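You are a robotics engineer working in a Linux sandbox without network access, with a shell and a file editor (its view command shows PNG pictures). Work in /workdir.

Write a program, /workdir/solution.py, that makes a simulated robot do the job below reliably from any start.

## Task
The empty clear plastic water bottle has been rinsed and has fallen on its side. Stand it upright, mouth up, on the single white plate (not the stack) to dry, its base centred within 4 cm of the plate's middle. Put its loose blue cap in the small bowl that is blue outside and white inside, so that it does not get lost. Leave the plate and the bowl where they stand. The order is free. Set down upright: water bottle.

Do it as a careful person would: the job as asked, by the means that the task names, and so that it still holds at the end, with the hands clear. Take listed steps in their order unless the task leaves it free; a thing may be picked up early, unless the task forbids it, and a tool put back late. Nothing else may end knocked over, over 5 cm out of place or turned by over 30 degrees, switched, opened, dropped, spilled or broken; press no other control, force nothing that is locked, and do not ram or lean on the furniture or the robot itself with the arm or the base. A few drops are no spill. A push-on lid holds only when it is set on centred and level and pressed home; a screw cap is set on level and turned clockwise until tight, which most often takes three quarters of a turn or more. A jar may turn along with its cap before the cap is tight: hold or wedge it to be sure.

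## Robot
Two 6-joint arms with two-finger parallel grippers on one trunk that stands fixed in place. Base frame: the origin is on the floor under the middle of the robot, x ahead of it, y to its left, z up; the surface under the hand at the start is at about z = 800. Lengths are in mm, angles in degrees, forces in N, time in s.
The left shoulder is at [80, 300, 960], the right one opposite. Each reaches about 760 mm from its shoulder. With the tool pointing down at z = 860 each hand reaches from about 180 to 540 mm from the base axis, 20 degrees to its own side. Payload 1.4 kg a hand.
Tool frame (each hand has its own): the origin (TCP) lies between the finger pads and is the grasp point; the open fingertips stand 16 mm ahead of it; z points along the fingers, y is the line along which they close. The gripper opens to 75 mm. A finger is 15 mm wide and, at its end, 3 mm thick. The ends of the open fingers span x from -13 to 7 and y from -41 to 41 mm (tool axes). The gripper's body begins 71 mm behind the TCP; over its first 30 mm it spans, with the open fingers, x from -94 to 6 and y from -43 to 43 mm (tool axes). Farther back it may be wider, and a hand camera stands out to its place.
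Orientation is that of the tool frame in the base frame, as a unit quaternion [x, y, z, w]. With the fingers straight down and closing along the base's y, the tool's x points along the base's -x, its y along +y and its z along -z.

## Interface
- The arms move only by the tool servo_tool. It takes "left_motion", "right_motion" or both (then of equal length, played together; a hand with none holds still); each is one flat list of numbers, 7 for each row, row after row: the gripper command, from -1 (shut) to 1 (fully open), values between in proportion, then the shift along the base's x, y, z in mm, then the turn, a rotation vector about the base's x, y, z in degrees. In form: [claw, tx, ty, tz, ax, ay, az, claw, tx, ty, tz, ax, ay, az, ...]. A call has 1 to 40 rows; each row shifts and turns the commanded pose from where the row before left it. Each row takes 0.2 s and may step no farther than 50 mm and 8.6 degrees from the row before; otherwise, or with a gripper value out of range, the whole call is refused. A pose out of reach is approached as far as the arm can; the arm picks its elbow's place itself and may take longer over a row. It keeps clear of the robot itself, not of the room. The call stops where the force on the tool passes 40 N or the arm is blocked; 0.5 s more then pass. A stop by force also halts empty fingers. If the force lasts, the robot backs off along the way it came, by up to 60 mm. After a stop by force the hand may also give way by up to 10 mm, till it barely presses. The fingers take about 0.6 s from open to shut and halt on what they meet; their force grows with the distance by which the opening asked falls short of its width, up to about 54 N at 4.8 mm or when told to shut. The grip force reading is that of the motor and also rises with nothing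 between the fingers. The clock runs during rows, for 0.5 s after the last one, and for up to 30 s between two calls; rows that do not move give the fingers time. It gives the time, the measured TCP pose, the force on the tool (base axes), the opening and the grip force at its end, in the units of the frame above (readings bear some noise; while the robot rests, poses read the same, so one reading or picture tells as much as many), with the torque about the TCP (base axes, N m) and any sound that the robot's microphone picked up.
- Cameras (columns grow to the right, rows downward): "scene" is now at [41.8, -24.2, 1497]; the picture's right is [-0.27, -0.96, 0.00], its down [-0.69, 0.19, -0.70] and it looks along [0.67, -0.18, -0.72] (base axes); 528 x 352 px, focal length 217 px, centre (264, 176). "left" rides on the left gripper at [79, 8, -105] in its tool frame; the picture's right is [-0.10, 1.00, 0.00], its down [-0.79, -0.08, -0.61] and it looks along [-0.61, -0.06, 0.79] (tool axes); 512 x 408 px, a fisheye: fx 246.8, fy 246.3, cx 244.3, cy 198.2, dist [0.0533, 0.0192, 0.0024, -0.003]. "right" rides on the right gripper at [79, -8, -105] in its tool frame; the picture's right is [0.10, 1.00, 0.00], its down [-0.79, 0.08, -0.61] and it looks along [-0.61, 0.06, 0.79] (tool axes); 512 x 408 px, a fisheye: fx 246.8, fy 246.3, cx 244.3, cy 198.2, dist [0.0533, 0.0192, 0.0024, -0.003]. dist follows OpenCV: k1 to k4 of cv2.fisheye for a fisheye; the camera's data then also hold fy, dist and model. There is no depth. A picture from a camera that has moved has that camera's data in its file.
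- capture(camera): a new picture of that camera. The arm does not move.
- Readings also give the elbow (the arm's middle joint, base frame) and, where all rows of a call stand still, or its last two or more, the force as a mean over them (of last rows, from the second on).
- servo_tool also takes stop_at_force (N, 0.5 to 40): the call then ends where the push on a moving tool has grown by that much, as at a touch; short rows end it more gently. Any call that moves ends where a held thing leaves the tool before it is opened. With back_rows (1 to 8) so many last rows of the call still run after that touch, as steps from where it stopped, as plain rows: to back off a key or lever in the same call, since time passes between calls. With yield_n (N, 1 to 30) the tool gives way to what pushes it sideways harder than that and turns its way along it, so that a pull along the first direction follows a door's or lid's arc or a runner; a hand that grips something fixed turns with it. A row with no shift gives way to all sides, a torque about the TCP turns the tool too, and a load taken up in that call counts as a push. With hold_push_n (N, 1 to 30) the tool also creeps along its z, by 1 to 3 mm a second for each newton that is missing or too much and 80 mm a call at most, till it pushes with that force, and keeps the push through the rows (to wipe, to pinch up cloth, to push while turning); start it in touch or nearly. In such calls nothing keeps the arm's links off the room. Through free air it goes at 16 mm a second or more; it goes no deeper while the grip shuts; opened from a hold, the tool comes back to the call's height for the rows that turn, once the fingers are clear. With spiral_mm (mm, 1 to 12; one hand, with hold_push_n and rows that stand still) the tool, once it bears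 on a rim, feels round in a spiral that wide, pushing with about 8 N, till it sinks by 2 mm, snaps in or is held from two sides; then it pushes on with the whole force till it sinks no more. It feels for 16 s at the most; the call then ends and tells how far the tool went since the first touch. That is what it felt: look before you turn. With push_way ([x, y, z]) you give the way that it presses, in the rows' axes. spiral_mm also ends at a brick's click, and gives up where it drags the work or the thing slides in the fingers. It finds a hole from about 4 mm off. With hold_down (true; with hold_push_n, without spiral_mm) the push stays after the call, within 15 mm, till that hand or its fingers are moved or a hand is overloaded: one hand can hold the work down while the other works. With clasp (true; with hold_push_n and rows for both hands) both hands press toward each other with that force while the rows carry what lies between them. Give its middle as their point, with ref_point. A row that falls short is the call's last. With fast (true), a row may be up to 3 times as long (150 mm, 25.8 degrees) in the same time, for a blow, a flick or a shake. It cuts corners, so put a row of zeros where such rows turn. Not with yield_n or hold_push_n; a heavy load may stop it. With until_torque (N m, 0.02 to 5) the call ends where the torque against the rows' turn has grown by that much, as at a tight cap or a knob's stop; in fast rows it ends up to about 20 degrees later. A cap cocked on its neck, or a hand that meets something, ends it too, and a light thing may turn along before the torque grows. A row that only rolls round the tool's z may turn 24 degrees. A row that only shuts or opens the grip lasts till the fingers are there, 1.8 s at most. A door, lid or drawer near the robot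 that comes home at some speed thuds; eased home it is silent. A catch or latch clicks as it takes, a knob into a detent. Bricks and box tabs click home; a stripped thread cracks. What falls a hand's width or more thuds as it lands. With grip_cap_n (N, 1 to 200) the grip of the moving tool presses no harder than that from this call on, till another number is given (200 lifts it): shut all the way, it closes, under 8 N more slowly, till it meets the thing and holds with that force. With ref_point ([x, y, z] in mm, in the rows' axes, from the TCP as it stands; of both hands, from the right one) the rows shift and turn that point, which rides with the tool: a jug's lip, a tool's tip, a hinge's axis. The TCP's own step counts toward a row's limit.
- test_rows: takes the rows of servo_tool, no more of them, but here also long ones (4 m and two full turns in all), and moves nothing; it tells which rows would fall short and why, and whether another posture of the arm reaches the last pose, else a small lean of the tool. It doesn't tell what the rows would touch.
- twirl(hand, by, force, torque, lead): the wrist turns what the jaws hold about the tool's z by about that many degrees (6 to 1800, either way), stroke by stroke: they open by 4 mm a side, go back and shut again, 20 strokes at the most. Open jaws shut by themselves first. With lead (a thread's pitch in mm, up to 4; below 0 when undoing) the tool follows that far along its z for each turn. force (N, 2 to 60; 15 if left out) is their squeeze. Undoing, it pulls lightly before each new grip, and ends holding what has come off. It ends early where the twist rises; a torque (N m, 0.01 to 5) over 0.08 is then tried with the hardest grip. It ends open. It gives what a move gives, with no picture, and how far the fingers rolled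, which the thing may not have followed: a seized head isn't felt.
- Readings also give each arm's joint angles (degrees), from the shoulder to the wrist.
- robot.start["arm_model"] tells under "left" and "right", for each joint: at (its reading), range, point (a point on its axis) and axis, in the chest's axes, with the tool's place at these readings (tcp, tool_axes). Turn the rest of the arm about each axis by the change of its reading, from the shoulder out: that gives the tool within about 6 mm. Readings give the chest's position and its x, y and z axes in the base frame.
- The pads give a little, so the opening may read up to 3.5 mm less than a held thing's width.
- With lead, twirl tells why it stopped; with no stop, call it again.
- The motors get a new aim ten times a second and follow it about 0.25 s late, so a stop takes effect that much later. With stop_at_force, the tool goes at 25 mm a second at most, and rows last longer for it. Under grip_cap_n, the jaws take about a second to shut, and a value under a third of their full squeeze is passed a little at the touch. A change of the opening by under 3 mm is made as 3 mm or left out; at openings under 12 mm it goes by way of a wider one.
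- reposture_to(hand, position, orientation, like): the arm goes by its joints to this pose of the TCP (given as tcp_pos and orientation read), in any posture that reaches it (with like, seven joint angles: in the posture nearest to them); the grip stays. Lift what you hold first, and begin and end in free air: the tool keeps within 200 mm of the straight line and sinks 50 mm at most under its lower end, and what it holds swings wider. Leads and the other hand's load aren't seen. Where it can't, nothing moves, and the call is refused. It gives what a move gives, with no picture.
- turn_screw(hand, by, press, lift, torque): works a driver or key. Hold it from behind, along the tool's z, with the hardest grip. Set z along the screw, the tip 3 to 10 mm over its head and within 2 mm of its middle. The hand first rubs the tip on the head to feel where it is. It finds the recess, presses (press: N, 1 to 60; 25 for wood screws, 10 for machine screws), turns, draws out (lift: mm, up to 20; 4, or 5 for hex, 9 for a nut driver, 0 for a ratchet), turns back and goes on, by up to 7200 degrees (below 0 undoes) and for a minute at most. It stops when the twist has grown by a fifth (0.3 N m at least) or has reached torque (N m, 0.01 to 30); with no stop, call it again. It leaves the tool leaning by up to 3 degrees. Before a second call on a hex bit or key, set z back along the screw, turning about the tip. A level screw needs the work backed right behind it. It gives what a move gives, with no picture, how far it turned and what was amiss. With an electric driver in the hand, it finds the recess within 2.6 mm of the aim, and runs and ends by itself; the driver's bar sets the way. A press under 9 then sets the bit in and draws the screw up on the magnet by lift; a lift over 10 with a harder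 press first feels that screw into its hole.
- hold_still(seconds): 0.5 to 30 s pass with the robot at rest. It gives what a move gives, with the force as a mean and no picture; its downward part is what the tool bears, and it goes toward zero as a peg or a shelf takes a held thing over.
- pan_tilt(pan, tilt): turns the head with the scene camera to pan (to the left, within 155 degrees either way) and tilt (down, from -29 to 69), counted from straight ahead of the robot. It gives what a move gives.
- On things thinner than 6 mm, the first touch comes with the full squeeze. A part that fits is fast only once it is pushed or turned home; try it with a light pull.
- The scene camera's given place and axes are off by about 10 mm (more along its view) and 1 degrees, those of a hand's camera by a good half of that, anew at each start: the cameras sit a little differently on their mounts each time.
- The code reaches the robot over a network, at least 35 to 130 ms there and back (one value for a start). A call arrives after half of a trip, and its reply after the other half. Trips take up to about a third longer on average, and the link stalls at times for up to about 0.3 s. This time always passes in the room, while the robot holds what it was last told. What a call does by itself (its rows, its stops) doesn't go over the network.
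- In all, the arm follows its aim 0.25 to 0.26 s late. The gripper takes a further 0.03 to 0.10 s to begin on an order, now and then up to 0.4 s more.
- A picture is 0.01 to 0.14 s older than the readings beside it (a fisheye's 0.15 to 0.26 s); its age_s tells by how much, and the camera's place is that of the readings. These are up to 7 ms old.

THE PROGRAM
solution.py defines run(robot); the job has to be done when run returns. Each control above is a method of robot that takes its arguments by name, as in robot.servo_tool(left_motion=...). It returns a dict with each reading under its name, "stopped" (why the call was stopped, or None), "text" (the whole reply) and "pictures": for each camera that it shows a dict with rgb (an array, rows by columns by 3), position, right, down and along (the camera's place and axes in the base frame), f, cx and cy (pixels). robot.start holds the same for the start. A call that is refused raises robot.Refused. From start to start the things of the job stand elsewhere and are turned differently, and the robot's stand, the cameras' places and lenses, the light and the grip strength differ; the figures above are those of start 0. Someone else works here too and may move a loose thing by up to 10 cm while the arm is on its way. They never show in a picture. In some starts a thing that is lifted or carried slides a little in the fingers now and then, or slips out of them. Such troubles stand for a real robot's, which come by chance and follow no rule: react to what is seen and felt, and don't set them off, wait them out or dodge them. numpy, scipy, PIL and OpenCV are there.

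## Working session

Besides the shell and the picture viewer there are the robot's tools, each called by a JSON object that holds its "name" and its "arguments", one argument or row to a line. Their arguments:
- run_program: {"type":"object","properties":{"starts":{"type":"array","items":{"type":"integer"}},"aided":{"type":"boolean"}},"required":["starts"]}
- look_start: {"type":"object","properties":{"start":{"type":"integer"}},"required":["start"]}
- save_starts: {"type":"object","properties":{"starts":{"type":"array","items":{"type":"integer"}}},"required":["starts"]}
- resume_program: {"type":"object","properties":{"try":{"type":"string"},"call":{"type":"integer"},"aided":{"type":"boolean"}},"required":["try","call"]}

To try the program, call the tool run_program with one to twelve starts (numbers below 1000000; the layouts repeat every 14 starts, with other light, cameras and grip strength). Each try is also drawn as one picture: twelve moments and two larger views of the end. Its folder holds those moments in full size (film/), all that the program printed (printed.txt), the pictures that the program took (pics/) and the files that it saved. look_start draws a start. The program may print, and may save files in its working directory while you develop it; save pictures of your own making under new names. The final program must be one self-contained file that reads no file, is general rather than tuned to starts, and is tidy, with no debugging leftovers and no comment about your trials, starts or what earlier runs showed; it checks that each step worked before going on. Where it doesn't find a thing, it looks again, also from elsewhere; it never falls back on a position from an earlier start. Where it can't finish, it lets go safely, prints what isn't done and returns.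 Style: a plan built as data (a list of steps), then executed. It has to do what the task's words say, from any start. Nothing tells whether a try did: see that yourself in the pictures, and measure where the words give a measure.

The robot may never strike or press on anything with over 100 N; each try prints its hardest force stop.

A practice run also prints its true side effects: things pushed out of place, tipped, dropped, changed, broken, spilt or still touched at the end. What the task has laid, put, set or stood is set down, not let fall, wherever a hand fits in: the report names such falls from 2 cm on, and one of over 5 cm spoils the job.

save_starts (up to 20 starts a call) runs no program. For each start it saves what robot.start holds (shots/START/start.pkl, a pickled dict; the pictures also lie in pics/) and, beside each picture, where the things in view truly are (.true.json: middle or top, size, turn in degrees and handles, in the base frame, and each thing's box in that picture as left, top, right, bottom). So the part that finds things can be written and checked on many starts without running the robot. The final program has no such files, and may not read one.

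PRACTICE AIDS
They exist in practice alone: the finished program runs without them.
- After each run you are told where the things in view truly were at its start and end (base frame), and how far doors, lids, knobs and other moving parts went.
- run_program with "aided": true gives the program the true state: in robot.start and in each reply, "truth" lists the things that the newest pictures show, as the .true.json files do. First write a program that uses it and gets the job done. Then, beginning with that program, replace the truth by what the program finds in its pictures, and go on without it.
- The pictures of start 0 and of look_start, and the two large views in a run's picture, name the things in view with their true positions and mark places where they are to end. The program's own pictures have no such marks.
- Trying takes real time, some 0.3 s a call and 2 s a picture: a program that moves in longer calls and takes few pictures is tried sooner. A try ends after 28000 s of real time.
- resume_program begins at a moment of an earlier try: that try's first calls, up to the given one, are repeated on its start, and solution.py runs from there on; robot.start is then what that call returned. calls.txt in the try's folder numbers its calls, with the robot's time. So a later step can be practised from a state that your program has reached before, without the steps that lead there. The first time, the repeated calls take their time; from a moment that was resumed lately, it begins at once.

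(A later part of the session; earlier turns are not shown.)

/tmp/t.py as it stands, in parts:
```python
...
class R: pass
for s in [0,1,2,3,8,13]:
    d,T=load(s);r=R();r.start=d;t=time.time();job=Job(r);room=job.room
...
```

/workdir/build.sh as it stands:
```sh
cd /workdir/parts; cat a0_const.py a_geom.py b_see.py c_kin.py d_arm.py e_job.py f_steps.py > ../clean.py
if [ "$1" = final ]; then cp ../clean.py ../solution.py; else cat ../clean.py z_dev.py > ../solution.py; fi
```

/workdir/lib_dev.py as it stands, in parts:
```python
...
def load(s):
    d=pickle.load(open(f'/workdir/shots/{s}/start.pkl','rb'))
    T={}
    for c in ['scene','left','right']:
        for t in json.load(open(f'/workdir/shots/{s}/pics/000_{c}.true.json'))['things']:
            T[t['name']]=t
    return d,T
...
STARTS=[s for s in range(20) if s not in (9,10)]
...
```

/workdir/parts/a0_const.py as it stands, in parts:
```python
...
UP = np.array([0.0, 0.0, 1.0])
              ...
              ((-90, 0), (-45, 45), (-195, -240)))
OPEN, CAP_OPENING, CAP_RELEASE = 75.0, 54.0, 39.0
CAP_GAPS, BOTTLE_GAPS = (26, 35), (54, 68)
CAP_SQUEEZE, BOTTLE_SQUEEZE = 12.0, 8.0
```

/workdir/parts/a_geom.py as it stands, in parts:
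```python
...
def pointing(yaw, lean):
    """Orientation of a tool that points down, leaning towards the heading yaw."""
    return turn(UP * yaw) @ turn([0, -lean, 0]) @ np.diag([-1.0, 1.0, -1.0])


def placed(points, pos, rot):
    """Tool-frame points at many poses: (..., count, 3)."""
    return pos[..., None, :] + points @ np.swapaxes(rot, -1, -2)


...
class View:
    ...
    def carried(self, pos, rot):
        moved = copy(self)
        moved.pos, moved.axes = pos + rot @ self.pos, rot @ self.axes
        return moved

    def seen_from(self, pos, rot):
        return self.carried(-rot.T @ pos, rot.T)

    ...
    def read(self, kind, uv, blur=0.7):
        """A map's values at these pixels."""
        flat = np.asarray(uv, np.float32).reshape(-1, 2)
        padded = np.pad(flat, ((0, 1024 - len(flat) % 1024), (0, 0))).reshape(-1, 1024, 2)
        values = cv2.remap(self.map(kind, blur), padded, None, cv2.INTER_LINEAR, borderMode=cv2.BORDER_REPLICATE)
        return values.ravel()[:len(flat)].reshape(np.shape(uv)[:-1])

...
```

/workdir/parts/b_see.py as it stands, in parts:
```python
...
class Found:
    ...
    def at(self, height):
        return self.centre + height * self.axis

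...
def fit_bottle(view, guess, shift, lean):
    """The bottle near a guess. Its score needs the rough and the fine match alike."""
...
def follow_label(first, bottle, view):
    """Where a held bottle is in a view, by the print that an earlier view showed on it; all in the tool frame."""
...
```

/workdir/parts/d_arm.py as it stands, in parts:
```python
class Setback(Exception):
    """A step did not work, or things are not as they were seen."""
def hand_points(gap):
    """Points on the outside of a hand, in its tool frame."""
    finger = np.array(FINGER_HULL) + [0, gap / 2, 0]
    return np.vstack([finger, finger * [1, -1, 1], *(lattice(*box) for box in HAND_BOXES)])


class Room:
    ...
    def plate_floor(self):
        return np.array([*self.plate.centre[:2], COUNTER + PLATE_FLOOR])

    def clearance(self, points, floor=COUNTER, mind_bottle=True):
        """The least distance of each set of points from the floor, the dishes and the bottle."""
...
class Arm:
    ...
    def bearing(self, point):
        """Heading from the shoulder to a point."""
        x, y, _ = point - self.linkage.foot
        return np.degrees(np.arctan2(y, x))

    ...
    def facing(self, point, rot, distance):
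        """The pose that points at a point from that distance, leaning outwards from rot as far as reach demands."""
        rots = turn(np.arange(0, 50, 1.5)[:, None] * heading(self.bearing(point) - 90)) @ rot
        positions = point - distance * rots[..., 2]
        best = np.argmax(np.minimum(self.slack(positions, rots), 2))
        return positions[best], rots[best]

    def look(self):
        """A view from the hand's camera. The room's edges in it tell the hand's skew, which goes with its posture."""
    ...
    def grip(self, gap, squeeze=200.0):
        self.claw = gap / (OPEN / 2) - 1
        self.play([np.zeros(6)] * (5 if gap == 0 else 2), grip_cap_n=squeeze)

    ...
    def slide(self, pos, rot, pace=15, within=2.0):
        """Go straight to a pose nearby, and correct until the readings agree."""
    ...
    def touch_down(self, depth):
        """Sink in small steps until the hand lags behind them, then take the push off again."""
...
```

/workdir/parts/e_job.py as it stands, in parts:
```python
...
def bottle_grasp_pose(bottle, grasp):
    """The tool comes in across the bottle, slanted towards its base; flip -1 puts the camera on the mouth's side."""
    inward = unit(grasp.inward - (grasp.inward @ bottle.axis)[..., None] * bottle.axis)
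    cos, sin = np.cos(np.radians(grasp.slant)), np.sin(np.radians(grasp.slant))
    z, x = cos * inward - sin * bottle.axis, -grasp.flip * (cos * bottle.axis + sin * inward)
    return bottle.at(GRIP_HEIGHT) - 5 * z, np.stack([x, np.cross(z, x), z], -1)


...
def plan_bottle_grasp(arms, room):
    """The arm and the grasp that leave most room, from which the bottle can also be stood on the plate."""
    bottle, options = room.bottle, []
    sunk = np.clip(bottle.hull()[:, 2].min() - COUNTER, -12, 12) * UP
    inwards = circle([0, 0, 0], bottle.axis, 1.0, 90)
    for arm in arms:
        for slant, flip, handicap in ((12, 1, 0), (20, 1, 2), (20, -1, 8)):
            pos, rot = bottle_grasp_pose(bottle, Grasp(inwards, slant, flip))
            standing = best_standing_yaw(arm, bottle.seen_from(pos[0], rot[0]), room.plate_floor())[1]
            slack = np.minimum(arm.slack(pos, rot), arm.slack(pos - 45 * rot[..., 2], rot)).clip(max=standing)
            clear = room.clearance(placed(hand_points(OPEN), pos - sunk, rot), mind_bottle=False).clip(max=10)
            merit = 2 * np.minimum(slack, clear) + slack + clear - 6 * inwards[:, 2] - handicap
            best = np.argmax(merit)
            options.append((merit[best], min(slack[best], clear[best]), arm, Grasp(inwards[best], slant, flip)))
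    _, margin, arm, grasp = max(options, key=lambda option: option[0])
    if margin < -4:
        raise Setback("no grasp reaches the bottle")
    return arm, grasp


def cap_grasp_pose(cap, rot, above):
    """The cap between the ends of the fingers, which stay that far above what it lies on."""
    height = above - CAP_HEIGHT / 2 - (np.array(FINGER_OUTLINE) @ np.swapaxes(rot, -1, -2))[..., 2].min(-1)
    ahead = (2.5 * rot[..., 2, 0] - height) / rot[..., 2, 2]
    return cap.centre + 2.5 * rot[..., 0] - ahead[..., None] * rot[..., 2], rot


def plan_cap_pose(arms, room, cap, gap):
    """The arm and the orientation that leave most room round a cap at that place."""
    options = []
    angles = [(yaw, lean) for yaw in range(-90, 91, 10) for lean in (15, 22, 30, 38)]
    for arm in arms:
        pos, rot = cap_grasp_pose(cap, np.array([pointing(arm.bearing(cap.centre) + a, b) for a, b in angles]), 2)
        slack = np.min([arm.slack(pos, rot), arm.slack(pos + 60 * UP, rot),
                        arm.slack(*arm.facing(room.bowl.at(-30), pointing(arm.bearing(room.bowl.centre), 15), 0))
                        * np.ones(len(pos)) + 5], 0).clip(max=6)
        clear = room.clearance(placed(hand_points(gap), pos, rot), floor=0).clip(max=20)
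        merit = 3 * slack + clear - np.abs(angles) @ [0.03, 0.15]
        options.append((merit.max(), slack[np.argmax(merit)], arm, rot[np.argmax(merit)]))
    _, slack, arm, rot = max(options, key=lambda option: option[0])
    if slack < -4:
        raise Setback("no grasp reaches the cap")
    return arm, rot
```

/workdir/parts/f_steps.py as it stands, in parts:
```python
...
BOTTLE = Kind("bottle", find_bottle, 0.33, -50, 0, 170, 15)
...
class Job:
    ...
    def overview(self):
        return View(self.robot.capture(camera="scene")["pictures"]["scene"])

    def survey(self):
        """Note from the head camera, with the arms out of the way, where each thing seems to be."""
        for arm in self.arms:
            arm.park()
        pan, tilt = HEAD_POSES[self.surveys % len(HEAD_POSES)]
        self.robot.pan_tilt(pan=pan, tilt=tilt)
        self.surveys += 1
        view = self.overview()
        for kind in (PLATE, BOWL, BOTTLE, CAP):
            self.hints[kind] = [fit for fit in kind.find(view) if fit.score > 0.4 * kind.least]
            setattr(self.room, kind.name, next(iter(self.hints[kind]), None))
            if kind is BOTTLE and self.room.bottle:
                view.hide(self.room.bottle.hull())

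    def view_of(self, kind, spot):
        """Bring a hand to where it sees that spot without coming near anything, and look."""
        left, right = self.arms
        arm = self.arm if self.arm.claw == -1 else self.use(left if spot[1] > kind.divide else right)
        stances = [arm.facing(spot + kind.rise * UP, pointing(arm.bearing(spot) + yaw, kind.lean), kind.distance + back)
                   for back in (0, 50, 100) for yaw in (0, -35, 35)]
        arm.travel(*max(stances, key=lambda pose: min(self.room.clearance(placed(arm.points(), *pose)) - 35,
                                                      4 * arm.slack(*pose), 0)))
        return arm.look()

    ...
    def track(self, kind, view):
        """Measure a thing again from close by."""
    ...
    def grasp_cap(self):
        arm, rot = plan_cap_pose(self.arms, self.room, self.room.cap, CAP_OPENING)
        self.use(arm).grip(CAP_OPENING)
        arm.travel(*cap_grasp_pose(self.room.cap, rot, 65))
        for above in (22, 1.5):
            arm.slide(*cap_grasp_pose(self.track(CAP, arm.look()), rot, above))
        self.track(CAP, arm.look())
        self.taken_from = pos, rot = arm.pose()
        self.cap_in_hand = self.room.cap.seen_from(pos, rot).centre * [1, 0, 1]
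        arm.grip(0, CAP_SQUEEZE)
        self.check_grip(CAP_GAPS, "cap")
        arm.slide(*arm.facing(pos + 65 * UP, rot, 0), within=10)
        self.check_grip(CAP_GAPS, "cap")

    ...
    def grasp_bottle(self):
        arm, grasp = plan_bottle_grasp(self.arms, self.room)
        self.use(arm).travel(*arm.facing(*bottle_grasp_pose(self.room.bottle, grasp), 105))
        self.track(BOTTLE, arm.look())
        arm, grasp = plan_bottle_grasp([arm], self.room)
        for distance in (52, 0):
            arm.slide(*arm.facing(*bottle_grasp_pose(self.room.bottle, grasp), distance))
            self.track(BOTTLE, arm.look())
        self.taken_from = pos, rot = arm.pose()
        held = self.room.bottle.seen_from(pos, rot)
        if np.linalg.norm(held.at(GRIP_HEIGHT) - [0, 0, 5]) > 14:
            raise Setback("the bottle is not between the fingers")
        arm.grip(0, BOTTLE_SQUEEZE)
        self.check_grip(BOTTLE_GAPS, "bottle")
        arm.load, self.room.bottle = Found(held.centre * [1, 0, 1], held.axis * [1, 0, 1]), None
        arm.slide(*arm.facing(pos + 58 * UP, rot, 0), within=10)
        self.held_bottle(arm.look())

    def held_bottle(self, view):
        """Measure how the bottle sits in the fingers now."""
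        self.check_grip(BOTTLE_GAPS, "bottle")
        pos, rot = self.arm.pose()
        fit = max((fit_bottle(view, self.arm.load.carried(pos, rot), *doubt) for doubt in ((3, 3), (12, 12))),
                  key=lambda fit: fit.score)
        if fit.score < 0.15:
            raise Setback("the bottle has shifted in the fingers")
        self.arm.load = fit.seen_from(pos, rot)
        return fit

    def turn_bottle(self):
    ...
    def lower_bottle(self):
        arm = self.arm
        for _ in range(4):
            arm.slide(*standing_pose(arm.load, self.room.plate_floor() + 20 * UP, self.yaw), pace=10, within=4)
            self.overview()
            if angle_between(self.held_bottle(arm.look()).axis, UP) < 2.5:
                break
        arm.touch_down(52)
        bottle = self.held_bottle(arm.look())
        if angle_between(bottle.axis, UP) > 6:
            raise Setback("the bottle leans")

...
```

```bash
cd /workdir && python3 -c "
from lib_dev import *
for s in STARTS:
    d,T=load(s)
    print(s,[(k,[int(x) for x in t['centre']]) for k,t in T.items() if k in ('water bottle','side plate','lid','rice bowl','sink stopper')], T['water bottle']['tilt'], T['lid'].get('tilt'))
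names=set()
for s in STARTS:
    d,T=load(s); names|=set(T)
print(names)
d,T=load(0)
for k,t in T.items(): print(k,t)
"; cat runs/008_start2/printed.txt; nproc
```

```text
0 [('water bottle', [530, 135, 837]), ('side plate', [489, -22, 810]), ('lid', [450, -200, 806]), ('rice bowl', [455, -305, 829]), ('sink stopper', [530, 280, 813])] 89 0
1 [('water bottle', [535, 103, 843]), ('side plate', [538, 46, 810]), ('lid', [450, -200, 806]), ('rice bowl', [481, -373, 829]), ('sink stopper', [530, 280, 813])] 103 0
2 [('water bottle', [580, 96, 841]), ('side plate', [601, -49, 810]), ('lid', [500, -250, 806]), ('rice bowl', [528, -425, 829]), ('sink stopper', [580, 230, 813])] 87 0
3 [('water bottle', [485, 132, 834]), ('side plate', [434, -56, 810]), ('lid', [400, -200, 806]), ('rice bowl', [472, -295, 829]), ('sink stopper', [480, 280, 813])] 91 0
4 [('water bottle', [530, 186, 840]), ('side plate', [489, 40, 810]), ('lid', [450, -150, 806]), ('rice bowl', [508, -336, 829]), ('sink stopper', [530, 330, 813])] 88 0
5 [('water bottle', [538, 197, 844]), ('side plate', [544, 57, 810]), ('lid', [450, -150, 806]), ('rice bowl', [493, -263, 829]), ('sink stopper', [530, 330, 813])] 86 0
6 [('water bottle', [535, 132, 834]), ('side plate', [537, -56, 810]), ('lid', [450, -200, 806]), ('rice bowl', [550, -270, 829]), ('sink stopper', [530, 280, 813])] 91 0
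7 [('water bottle', [535, 112, 846]), ('side plate', [532, 35, 810]), ('lid', [450, -200, 806]), ('rice bowl', [495, -325, 829]), ('sink stopper', [530, 280, 813])] 105 0
8 [('water bottle', [532, 87, 836]), ('side plate', [567, -74, 810]), ('lid', [450, -250, 806]), ('rice bowl', [504, -385, 829]), ('sink stopper', [530, 230, 813])] 90 0
11 [('water bottle', [535, 132, 834]), ('side plate', [548, -67, 810]), ('lid', [450, -200, 806]), ('rice bowl', [514, -329, 829]), ('sink stopper', [530, 280, 813])] 91 0
12 [('water bottle', [538, 114, 848]), ('side plate', [538, 31, 810]), ('lid', [450, -200, 806]), ('rice bowl', [534, -305, 829]), ('sink stopper', [530, 280, 813])] 106 0
13 [('water bottle', [536, 125, 832]), ('side plate', [596, -72, 810]), ('lid', [450, -200, 806]), ('rice bowl', [507, -336, 829]), ('sink stopper', [530, 280, 813])] 91 0
14 [('water bottle', [530, 135, 837]), ('side plate', [489, -22, 810]), ('lid', [450, -200, 806]), ('rice bowl', [455, -305, 829]), ('sink stopper', [530, 280, 813])] 89 0
15 [('water bottle', [535, 103, 843]), ('side plate', [538, 46, 810]), ('lid', [450, -200, 806]), ('rice bowl', [481, -373, 829]), ('sink stopper', [530, 280, 813])] 103 0
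16 [('water bottle', [580, 96, 841]), ('side plate', [601, -49, 810]), ('lid', [500, -250, 806]), ('rice bowl', [528, -425, 829]), ('sink stopper', [580, 230, 813])] 87 0
17 [('water bottle', [485, 132, 834]), ('side plate', [434, -56, 810]), ('lid', [400, -200, 806]), ('rice bowl', [472, -295, 829]), ('sink stopper', [480, 280, 813])] 91 0
18 [('water bottle', [530, 186, 840]), ('side plate', [489, 40, 810]), ('lid', [450, -150, 806]), ('rice bowl', [508, -336, 829]), ('sink stopper', [530, 330, 813])] 88 0
19 [('water bottle', [538, 197, 844]), ('side plate', [544, 57, 810]), ('lid', [450, -150, 806]), ('rice bowl', [493, -263, 829]), ('sink stopper', [530, 330, 813])] 86 0
{'top left unit drawer', 'second left unit drawer', 'sesame oil bottle', 'rice bowl', 'pepper jar', 'top right unit drawer', 'vinegar bottle', 'side plate', 'jar lid', 'sink stopper', 'nail brush', 'lid', 'blue colander', 'chilli oil bottle', 'bottle cap', 'water bottle'}
water bottle {'name': 'water bottle', 'centre': [530.0, 135.0, 837.0], 'size': [64.0, 64.0, 213.0], 'yaw': -111.0, 'tilt': 89, 'foot_top_z': [804.0, 871.0], 'box': [440, 242, 529, 300]}
side plate {'name': 'side plate', 'centre': [489.0, -22.0, 810.0], 'size': [200.0, 197.0, 20.0], 'yaw': 6.0, 'tilt': 0, 'foot_top_z': [800.0, 820.0], 'box': [375, 179, 502, 286]}
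lid {'name': 'lid', 'centre': [450.0, -200.0, 806.0], 'size': [32.0, 32.0, 13.0], 'yaw': -90.0, 'tilt': 0, 'foot_top_z': [800.0, 813.0], 'box': [324, 182, 351, 211]}
rice bowl {'name': 'rice bowl', 'centre': [455.0, -305.0, 829.0], 'size': [120.0, 117.0, 58.0], 'yaw': -83.0, 'tilt': 0, 'foot_top_z': [800.0, 858.0], 'box': [173, 156, 305, 273]}
sink stopper {'name': 'sink stopper', 'centre': [530.0, 280.0, 813.0], 'size': [116.0, 116.0, 27.0], 'yaw': 0.0, 'tilt': 0, 'foot_top_z': [800.0, 827.0], 'handles': [[530.0, 280.0, 820.0]], 'box': [488, 232, 533, 270]}
top left unit drawer {'name': 'top left unit drawer', 'centre': [499.0, 605.0, 689.0], 'handles': [[342.0, 605.0, 701.0]], 'moves': 'slides', 'axis': [-1.0, 0.0, 0.0], 'now': 0.0, 'shut_open': [0.0, 273.0], 'box': [525, 158, 551, 172]}
sesame oil bottle {'name': 'sesame oil bottle', 'centre': [766.0, 491.0, 870.0], 'size': [45.0, 45.0, 105.0], 'yaw': -30.0, 'tilt': 0, 'foot_top_z': [818.0, 923.0], 'box': [473, 296, 514, 344]}
bottle cap {'name': 'bottle cap', 'centre': [766.0, 491.0, 917.0], 'size': [46.0, 46.0, 18.0], 'yaw': -30.0, 'tilt': 0, 'foot_top_z': [908.0, 926.0], 'box': [492, 327, 512, 345]}
blue colander {'name': 'blue colander', 'centre': [801.0, -396.0, 860.0], 'size': [380.0, 380.0, 121.0], 'yaw': -90.0, 'tilt': 0, 'foot_top_z': [800.0, 921.0], 'box': [38, 308, 150, 387]}
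top right unit drawer {'name': 'top right unit drawer', 'centre': [499.0, -675.0, 688.0], 'handles': [[342.0, -675.0, 701.0]], 'moves': 'slides', 'axis': [-1.0, 0.0, 0.0], 'now': 0.0, 'shut_open': [0.0, 273.0], 'box': [-55, -17, 168, 110]}
vinegar bottle {'name': 'vinegar bottle', 'centre': [821.0, 449.0, 880.0], 'size': [47.0, 47.0, 125.0], 'yaw': -20.0, 'tilt': 0, 'foot_top_z': [818.0, 943.0], 'box': [451, 306, 496, 357]}
Done.
2
```

View /workdir/runs/008_start2/film.png

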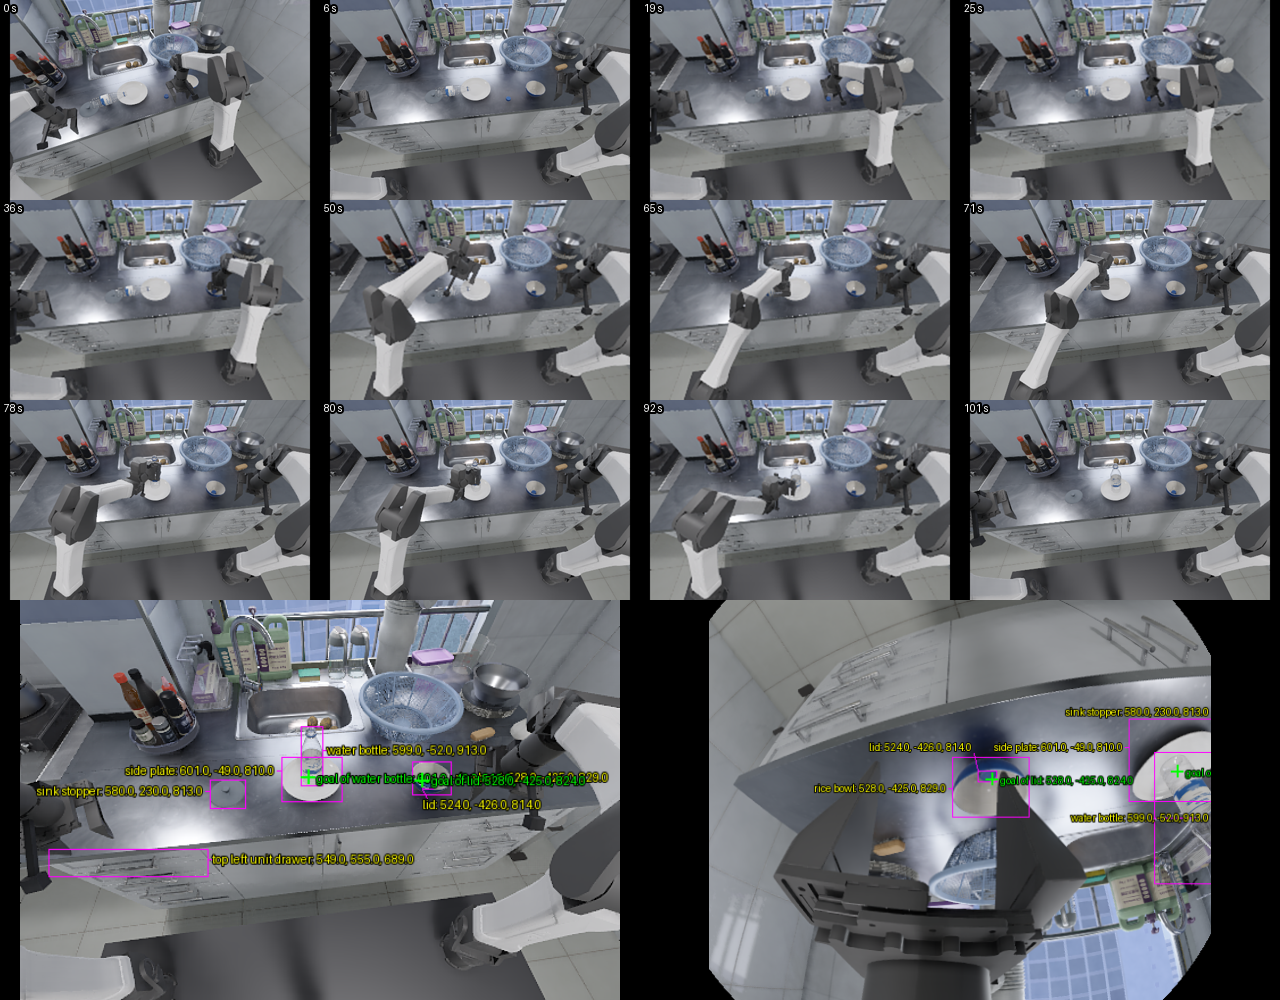

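```bash
cd /workdir && cp -r parts parts_v1 && python3 - <<'EOF'
import re
def sub(path, old, new, count=1):
    s=open(path).read(); assert s.count(old)>=1,(path,old); open(path,'w').write(s.replace(old,new,count))
# cap planner with sight line
sub('parts/a0_const.py','OPEN, CAP_OPENING','CAMERA = np.array([79.0, 0.0, -105.0])\nOPEN, CAP_OPENING')
s=open('parts/e_job.py').read()
i=s.index('def plan_cap_pose')
s=s[:i]+'''def plan_cap_pose(arms, room):
    """The arm and the orientation that leave most room round the cap, and keep it in the camera's sight."""
    cap, options = room.cap, []
    angles = [(yaw, lean) for yaw in range(-90, 91, 10) for lean in (8, 15, 22, 30, 38)]
    sight = np.array([0, 0, 16]) + np.linspace(0.1, 0.9, 12)[:, None] * CAMERA
    for arm in arms:
        pos, rot = cap_grasp_pose(cap, np.array([pointing(arm.bearing(cap.centre) + a, b) for a, b in angles]), 2)
        at_bowl = arm.slack(*arm.facing(room.bowl.at(-30), pointing(arm.bearing(room.bowl.centre), 15), 0))
        slack = np.minimum(arm.slack(pos, rot), arm.slack(pos + 60 * UP, rot)).clip(max=min(at_bowl + 5, 6))
        clear = room.clearance(placed(hand_points(CAP_OPENING), pos, rot), floor=0).clip(max=20)
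        seen = room.clearance(placed(sight, pos, rot), floor=0).clip(max=16)
        merit = 3 * slack + clear + 0.7 * seen - np.abs(np.subtract(angles, [0, 15])) @ [0.03, 0.15]
        options.append((merit.max(), slack[np.argmax(merit)], arm, rot[np.argmax(merit)]))
    _, slack, arm, rot = max(options, key=lambda option: option[0])
    if slack < -4:
        raise Setback("no grasp reaches the cap")
    return arm, rot
'''
open('parts/e_job.py','w').write(s)
sub('parts/e_job.py','((12, 1, 0), (20, 1, 2), (20, -1, 8))','((12, 1, 0), (20, 1, 2))')
f='parts/f_steps.py'
sub(f,'plan_cap_pose(self.arms, self.room, self.room.cap, CAP_OPENING)','plan_cap_pose(self.arms, self.room)')
sub(f,'''            arm.slide(*arm.facing(*bottle_grasp_pose(self.room.bottle, grasp), distance))
            self.track(BOTTLE, arm.look())
''','''            arm.slide(*arm.facing(*bottle_grasp_pose(self.room.bottle, grasp), distance))
            view = arm.look()
            self.track(BOTTLE, view)
''')
sub(f,'''        arm.grip(0, BOTTLE_SQUEEZE)
''','''        self.label = view.seen_from(pos, rot), held
        arm.grip(0, BOTTLE_SQUEEZE)
''')
sub(f,'''        fit = max((fit_bottle(view, self.arm.load.carried(pos, rot), *doubt) for doubt in ((3, 3), (12, 12))),
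                  key=lambda fit: fit.score)
        if fit.score < 0.15:
            raise Setback("the bottle has shifted in the fingers")
        self.arm.load = fit.seen_from(pos, rot)
        return fit
''','''        fit = follow_label(*self.label, view.seen_from(pos, rot))
        if fit.score < 0.3:
            raise Setback("the bottle has shifted in the fingers")
        self.arm.load = fit
        return fit.carried(pos, rot)
''')
sub(f,'''        arm = self.arm
        self.overview()
''','''        arm = self.arm
''')
sub(f,'self.room.plate_floor() + 20 * UP','self.room.plate_floor() + 26 * UP')
sub(f,'''            self.overview()
            if angle''','''            if angle''')
sub(f,'arm.touch_down(52)','arm.touch_down(64)')
EOF
sh build.sh && python3 /tmp/t.py 2>&1 | head -50
```

```text
0 left Grasp(inward=array([ 0.2, -0. , -1. ]), slant=12, flip=1) [528.8 133.  841.8] 19.46648273279711 (np.float64(-36.89980260950741), np.float64(8.0)) -36.89980260950741 0.1549997329711914 0.009287595748901367
Traceback (most recent call last):
  File "/tmp/t.py", line 12, in <module>
    arm,rot=plan_cap_pose(job.arms,room,room.cap,54);pos,rot=cap_grasp_pose(room.cap,rot,1.5);print('  ',arm.name,pos,arm.joints(pos,rot),room.cap.seen_from(pos,rot).centre,angle_between(rot[:,2],-UP))
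            ~~~~~~~~~~~~~^^^^^^^^^^^^^^^^^^^^^^^^^^^
TypeError: plan_cap_pose() takes 2 positional arguments but 4 were given
```

```bash
cd /workdir && sed -i 's/plan_cap_pose(job.arms,room,room.cap,54)/plan_cap_pose(job.arms,room)/; s/for s in \[0,1,2,3,8,13\]/for s in [0,1,2,3,4,5,6,7,8,11,12,13]/; $d' /tmp/t.py && python3 /tmp/t.py 2>&1 | cut -c1-220
```

```text
0 left Grasp(inward=array([ 0.2, -0. , -1. ]), slant=12, flip=1) [528.8 133.  841.8] 19.46648273279711 (np.float64(-36.89980260950741), np.float64(8.0)) -36.89980260950741 0.14344215393066406 0.009018421173095703
   right [ 448.5 -194.3  818.4] [ 15.3  36.1  93.3  50.9 -15.   91. ] [-2.5 -0.  13.5] 14.999999999999996
      0 no grasp reaches the bottle
      20 no grasp reaches the bottle
      40 no grasp reaches the bottle
      60 left Grasp(inward=array([ 0.1, -0.1, -1. ]), slant=12, flip=1) 16.494870703196 (np.float64(-36.89980260950741), np.float64(8.0))
      80 left Grasp(inward=array([-0.,  0., -1.]), slant=12, flip=1) 8.535012780787966 (np.float64(-36.89980260950741), np.float64(8.0))
      100 no grasp reaches the bottle
      120 right Grasp(inward=array([ 0.2,  0.1, -1. ]), slant=12, flip=1) 13.918265982533043 (np.float64(32.934583071672996), np.float64(8.0))
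      140 right Grasp(inward=array([ 0.1,  0.1, -1. ]), slant=12, flip=1) 14.329920826213112 (np.float64(32.934583071672996), np.float64(8.0))
      160 right Grasp(inward=array([ 0.1,  0.2, -1. ]), slant=20, flip=1) -0.9313886097519344 (np.float64(32.934583071672996), np.float64(8.0))
      180 no grasp reaches the bottle
      200 no grasp reaches the bottle
      220 left Grasp(inward=array([ 0., -0., -1.]), slant=12, flip=1) 14.13507751399716 (np.float64(-36.89980260950741), np.float64(8.0))
      240 left Grasp(inward=array([ 0.2, -0.1, -1. ]), slant=12, flip=1) 20.419444310467718 (np.float64(-36.89980260950741), np.float64(8.0))
      260 left Grasp(inward=array([ 0.3, -0.1, -1. ]), slant=12, flip=1) 17.919034101386444 (np.float64(-36.89980260950741), np.float64(8.0))
      280 right Grasp(inward=array([-0., -0., -1.]), slant=20, flip=1) 3.7355156042473965 (np.float64(32.934583071672996), np.float64(8.0))
      300 right Grasp(inward=array([ 0.2,  0.1, -1. ]), slant=12, flip=1) 20.498166814626998 (np.float64(32.934583071672996), np.float64(8.0))
      320 right Grasp(inward=array([ 0.2,  0.2, -1. ]), slant=12, flip=1) 19.551952406480353 (np.float64(32.934583071672996), np.float64(8.0))
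      340 no grasp reaches the bottle
1 left Grasp(inward=array([ 0.4,  0.2, -0.9]), slant=12, flip=1) [533.2 100.  847. ] 11.98664929232811 (np.float64(-27.985316723477034), np.float64(8.0)) -27.985316723477034 0.14097309112548828 0.00885152816772461
   right [ 444.3 -201.5  818.4] [ 14.4  31.3 101.8  31.9  -0.    0. ] [-2.5  0.  13.5] 14.999999999999996
2 left Grasp(inward=array([ 0.4, -0. , -0.9]), slant=12, flip=1) [577.9  94.2 845.5] 20.104194248599548 (np.float64(-32.82612943911245), np.float64(8.0)) -32.82612943911245 0.1391589641571045 0.008625507354736328
   right [ 494.1 -250.7  818.4] [ 6.5 39.2 88.6 37.2  0.  -0. ] [-2.5 -0.  13.5] 14.999999999999996
3 left Grasp(inward=array([ 0.2,  0. , -1. ]), slant=12, flip=1) [484.2 129.9 838.8] 19.063060633233313 (np.float64(-43.571825739802165), np.float64(8.0)) -43.571825739802165 0.13829398155212402 0.00885629653930664
   right [ 393.2 -203.4  818.2] [ 15.5  17.4 124.   16.9   4.1 -10.1] [-2.5 -0.  14.2] 21.999999999999996
4 left Grasp(inward=array([ 0.2, -0. , -1. ]), slant=12, flip=1) [529.2 184.1 844.9] 19.67364286511809 (np.float64(-31.234091560092846), np.float64(8.0)) -31.234091560092846 0.1436443328857422 0.008821725845336914
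   right [ 444.5 -152.1  818.4] [21.  34.2 97.  33.8  0.  -0. ] [-2.5  0.  13.5] 14.999999999999996
5 left Grasp(inward=array([ 0.2, -0.1, -1. ]), slant=12, flip=1) [537.2 195.3 848.9] 19.787613144377637 (np.float64(-26.664424332290473), np.float64(8.0)) -26.664424332290473 0.14409446716308594 0.008842706680297852
   right [ 444.2 -151.1  818.4] [21.2 34.3 96.9 34.  -2.6  9.8] [-2.5  0.  13.5] 14.999999999999996
6 left Grasp(inward=array([ 0.2,  0. , -1. ]), slant=12, flip=1) [533.8 129.9 838.7] 16.610883702286593 (np.float64(-36.742843409057436), np.float64(8.0)) -36.742843409057436 0.14232540130615234 0.00883936882019043
   right [ 444.3 -201.5  818.4] [ 14.4  31.3 101.8  31.9  -0.    0. ] [-2.5  0.  13.5] 14.999999999999996
7 left Grasp(inward=array([ 0.4,  0.2, -0.9]), slant=12, flip=1) [533.2 108.9 849.9] 12.058344650501141 (np.float64(-29.30757757476719), np.float64(8.0)) -29.30757757476719 0.1407318115234375 0.008821487426757812
   right [ 444.3 -201.5  818.4] [ 14.4  31.3 101.9  31.9   0.   -0. ] [-2.5  0.  13.5] 14.999999999999996
8 left Grasp(inward=array([ 0.3, -0. , -1. ]), slant=12, flip=1) [530.5  85.  840.7] 16.20039732015581 (np.float64(-36.422496595625006), np.float64(8.0)) -36.422496595625006 0.14096689224243164 0.008829355239868164
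   right [ 444.1 -250.8  818.4] [  7.3  29.5 104.7  30.8  -0.    0. ] [-2.5  0.  13.5] 14.999999999999996
11 left Grasp(inward=array([ 0.2,  0. , -1. ]), slant=12, flip=1) [533.8 129.9 838.7] 16.616514952642 (np.float64(-36.94496577126646), np.float64(8.0)) -36.94496577126646 0.1401066780090332 0.008736371994018555
   right [ 444.3 -201.5  818.4] [ 14.4  31.3 101.8  31.9  -0.    0. ] [-2.5  0.  13.5] 14.999999999999996
12 left Grasp(inward=array([ 0.4,  0.2, -0.9]), slant=12, flip=1) [535.9 110.8 851.7] 19.723360337584737 (np.float64(-29.37938361211577), np.float64(8.0)) -29.37938361211577 0.14119529724121094 0.010109186172485352
   right [ 444.3 -201.5  818.4] [ 14.4  31.2 101.9  31.9   0.   -0. ] [-2.5  0.  13.5] 14.999999999999996
13 left Grasp(inward=array([ 0.3,  0. , -1. ]), slant=12, flip=1) [534.5 122.9 836.6] 23.28475240380923 (np.float64(-34.79847112768259), np.float64(8.0)) -34.79847112768259 0.1686534881591797 0.010020971298217773
   right [ 444.3 -201.5  818.4] [ 14.3  31.2 101.9  31.9   0.   -0. ] [-2.5  0.  13.5] 14.999999999999996
```

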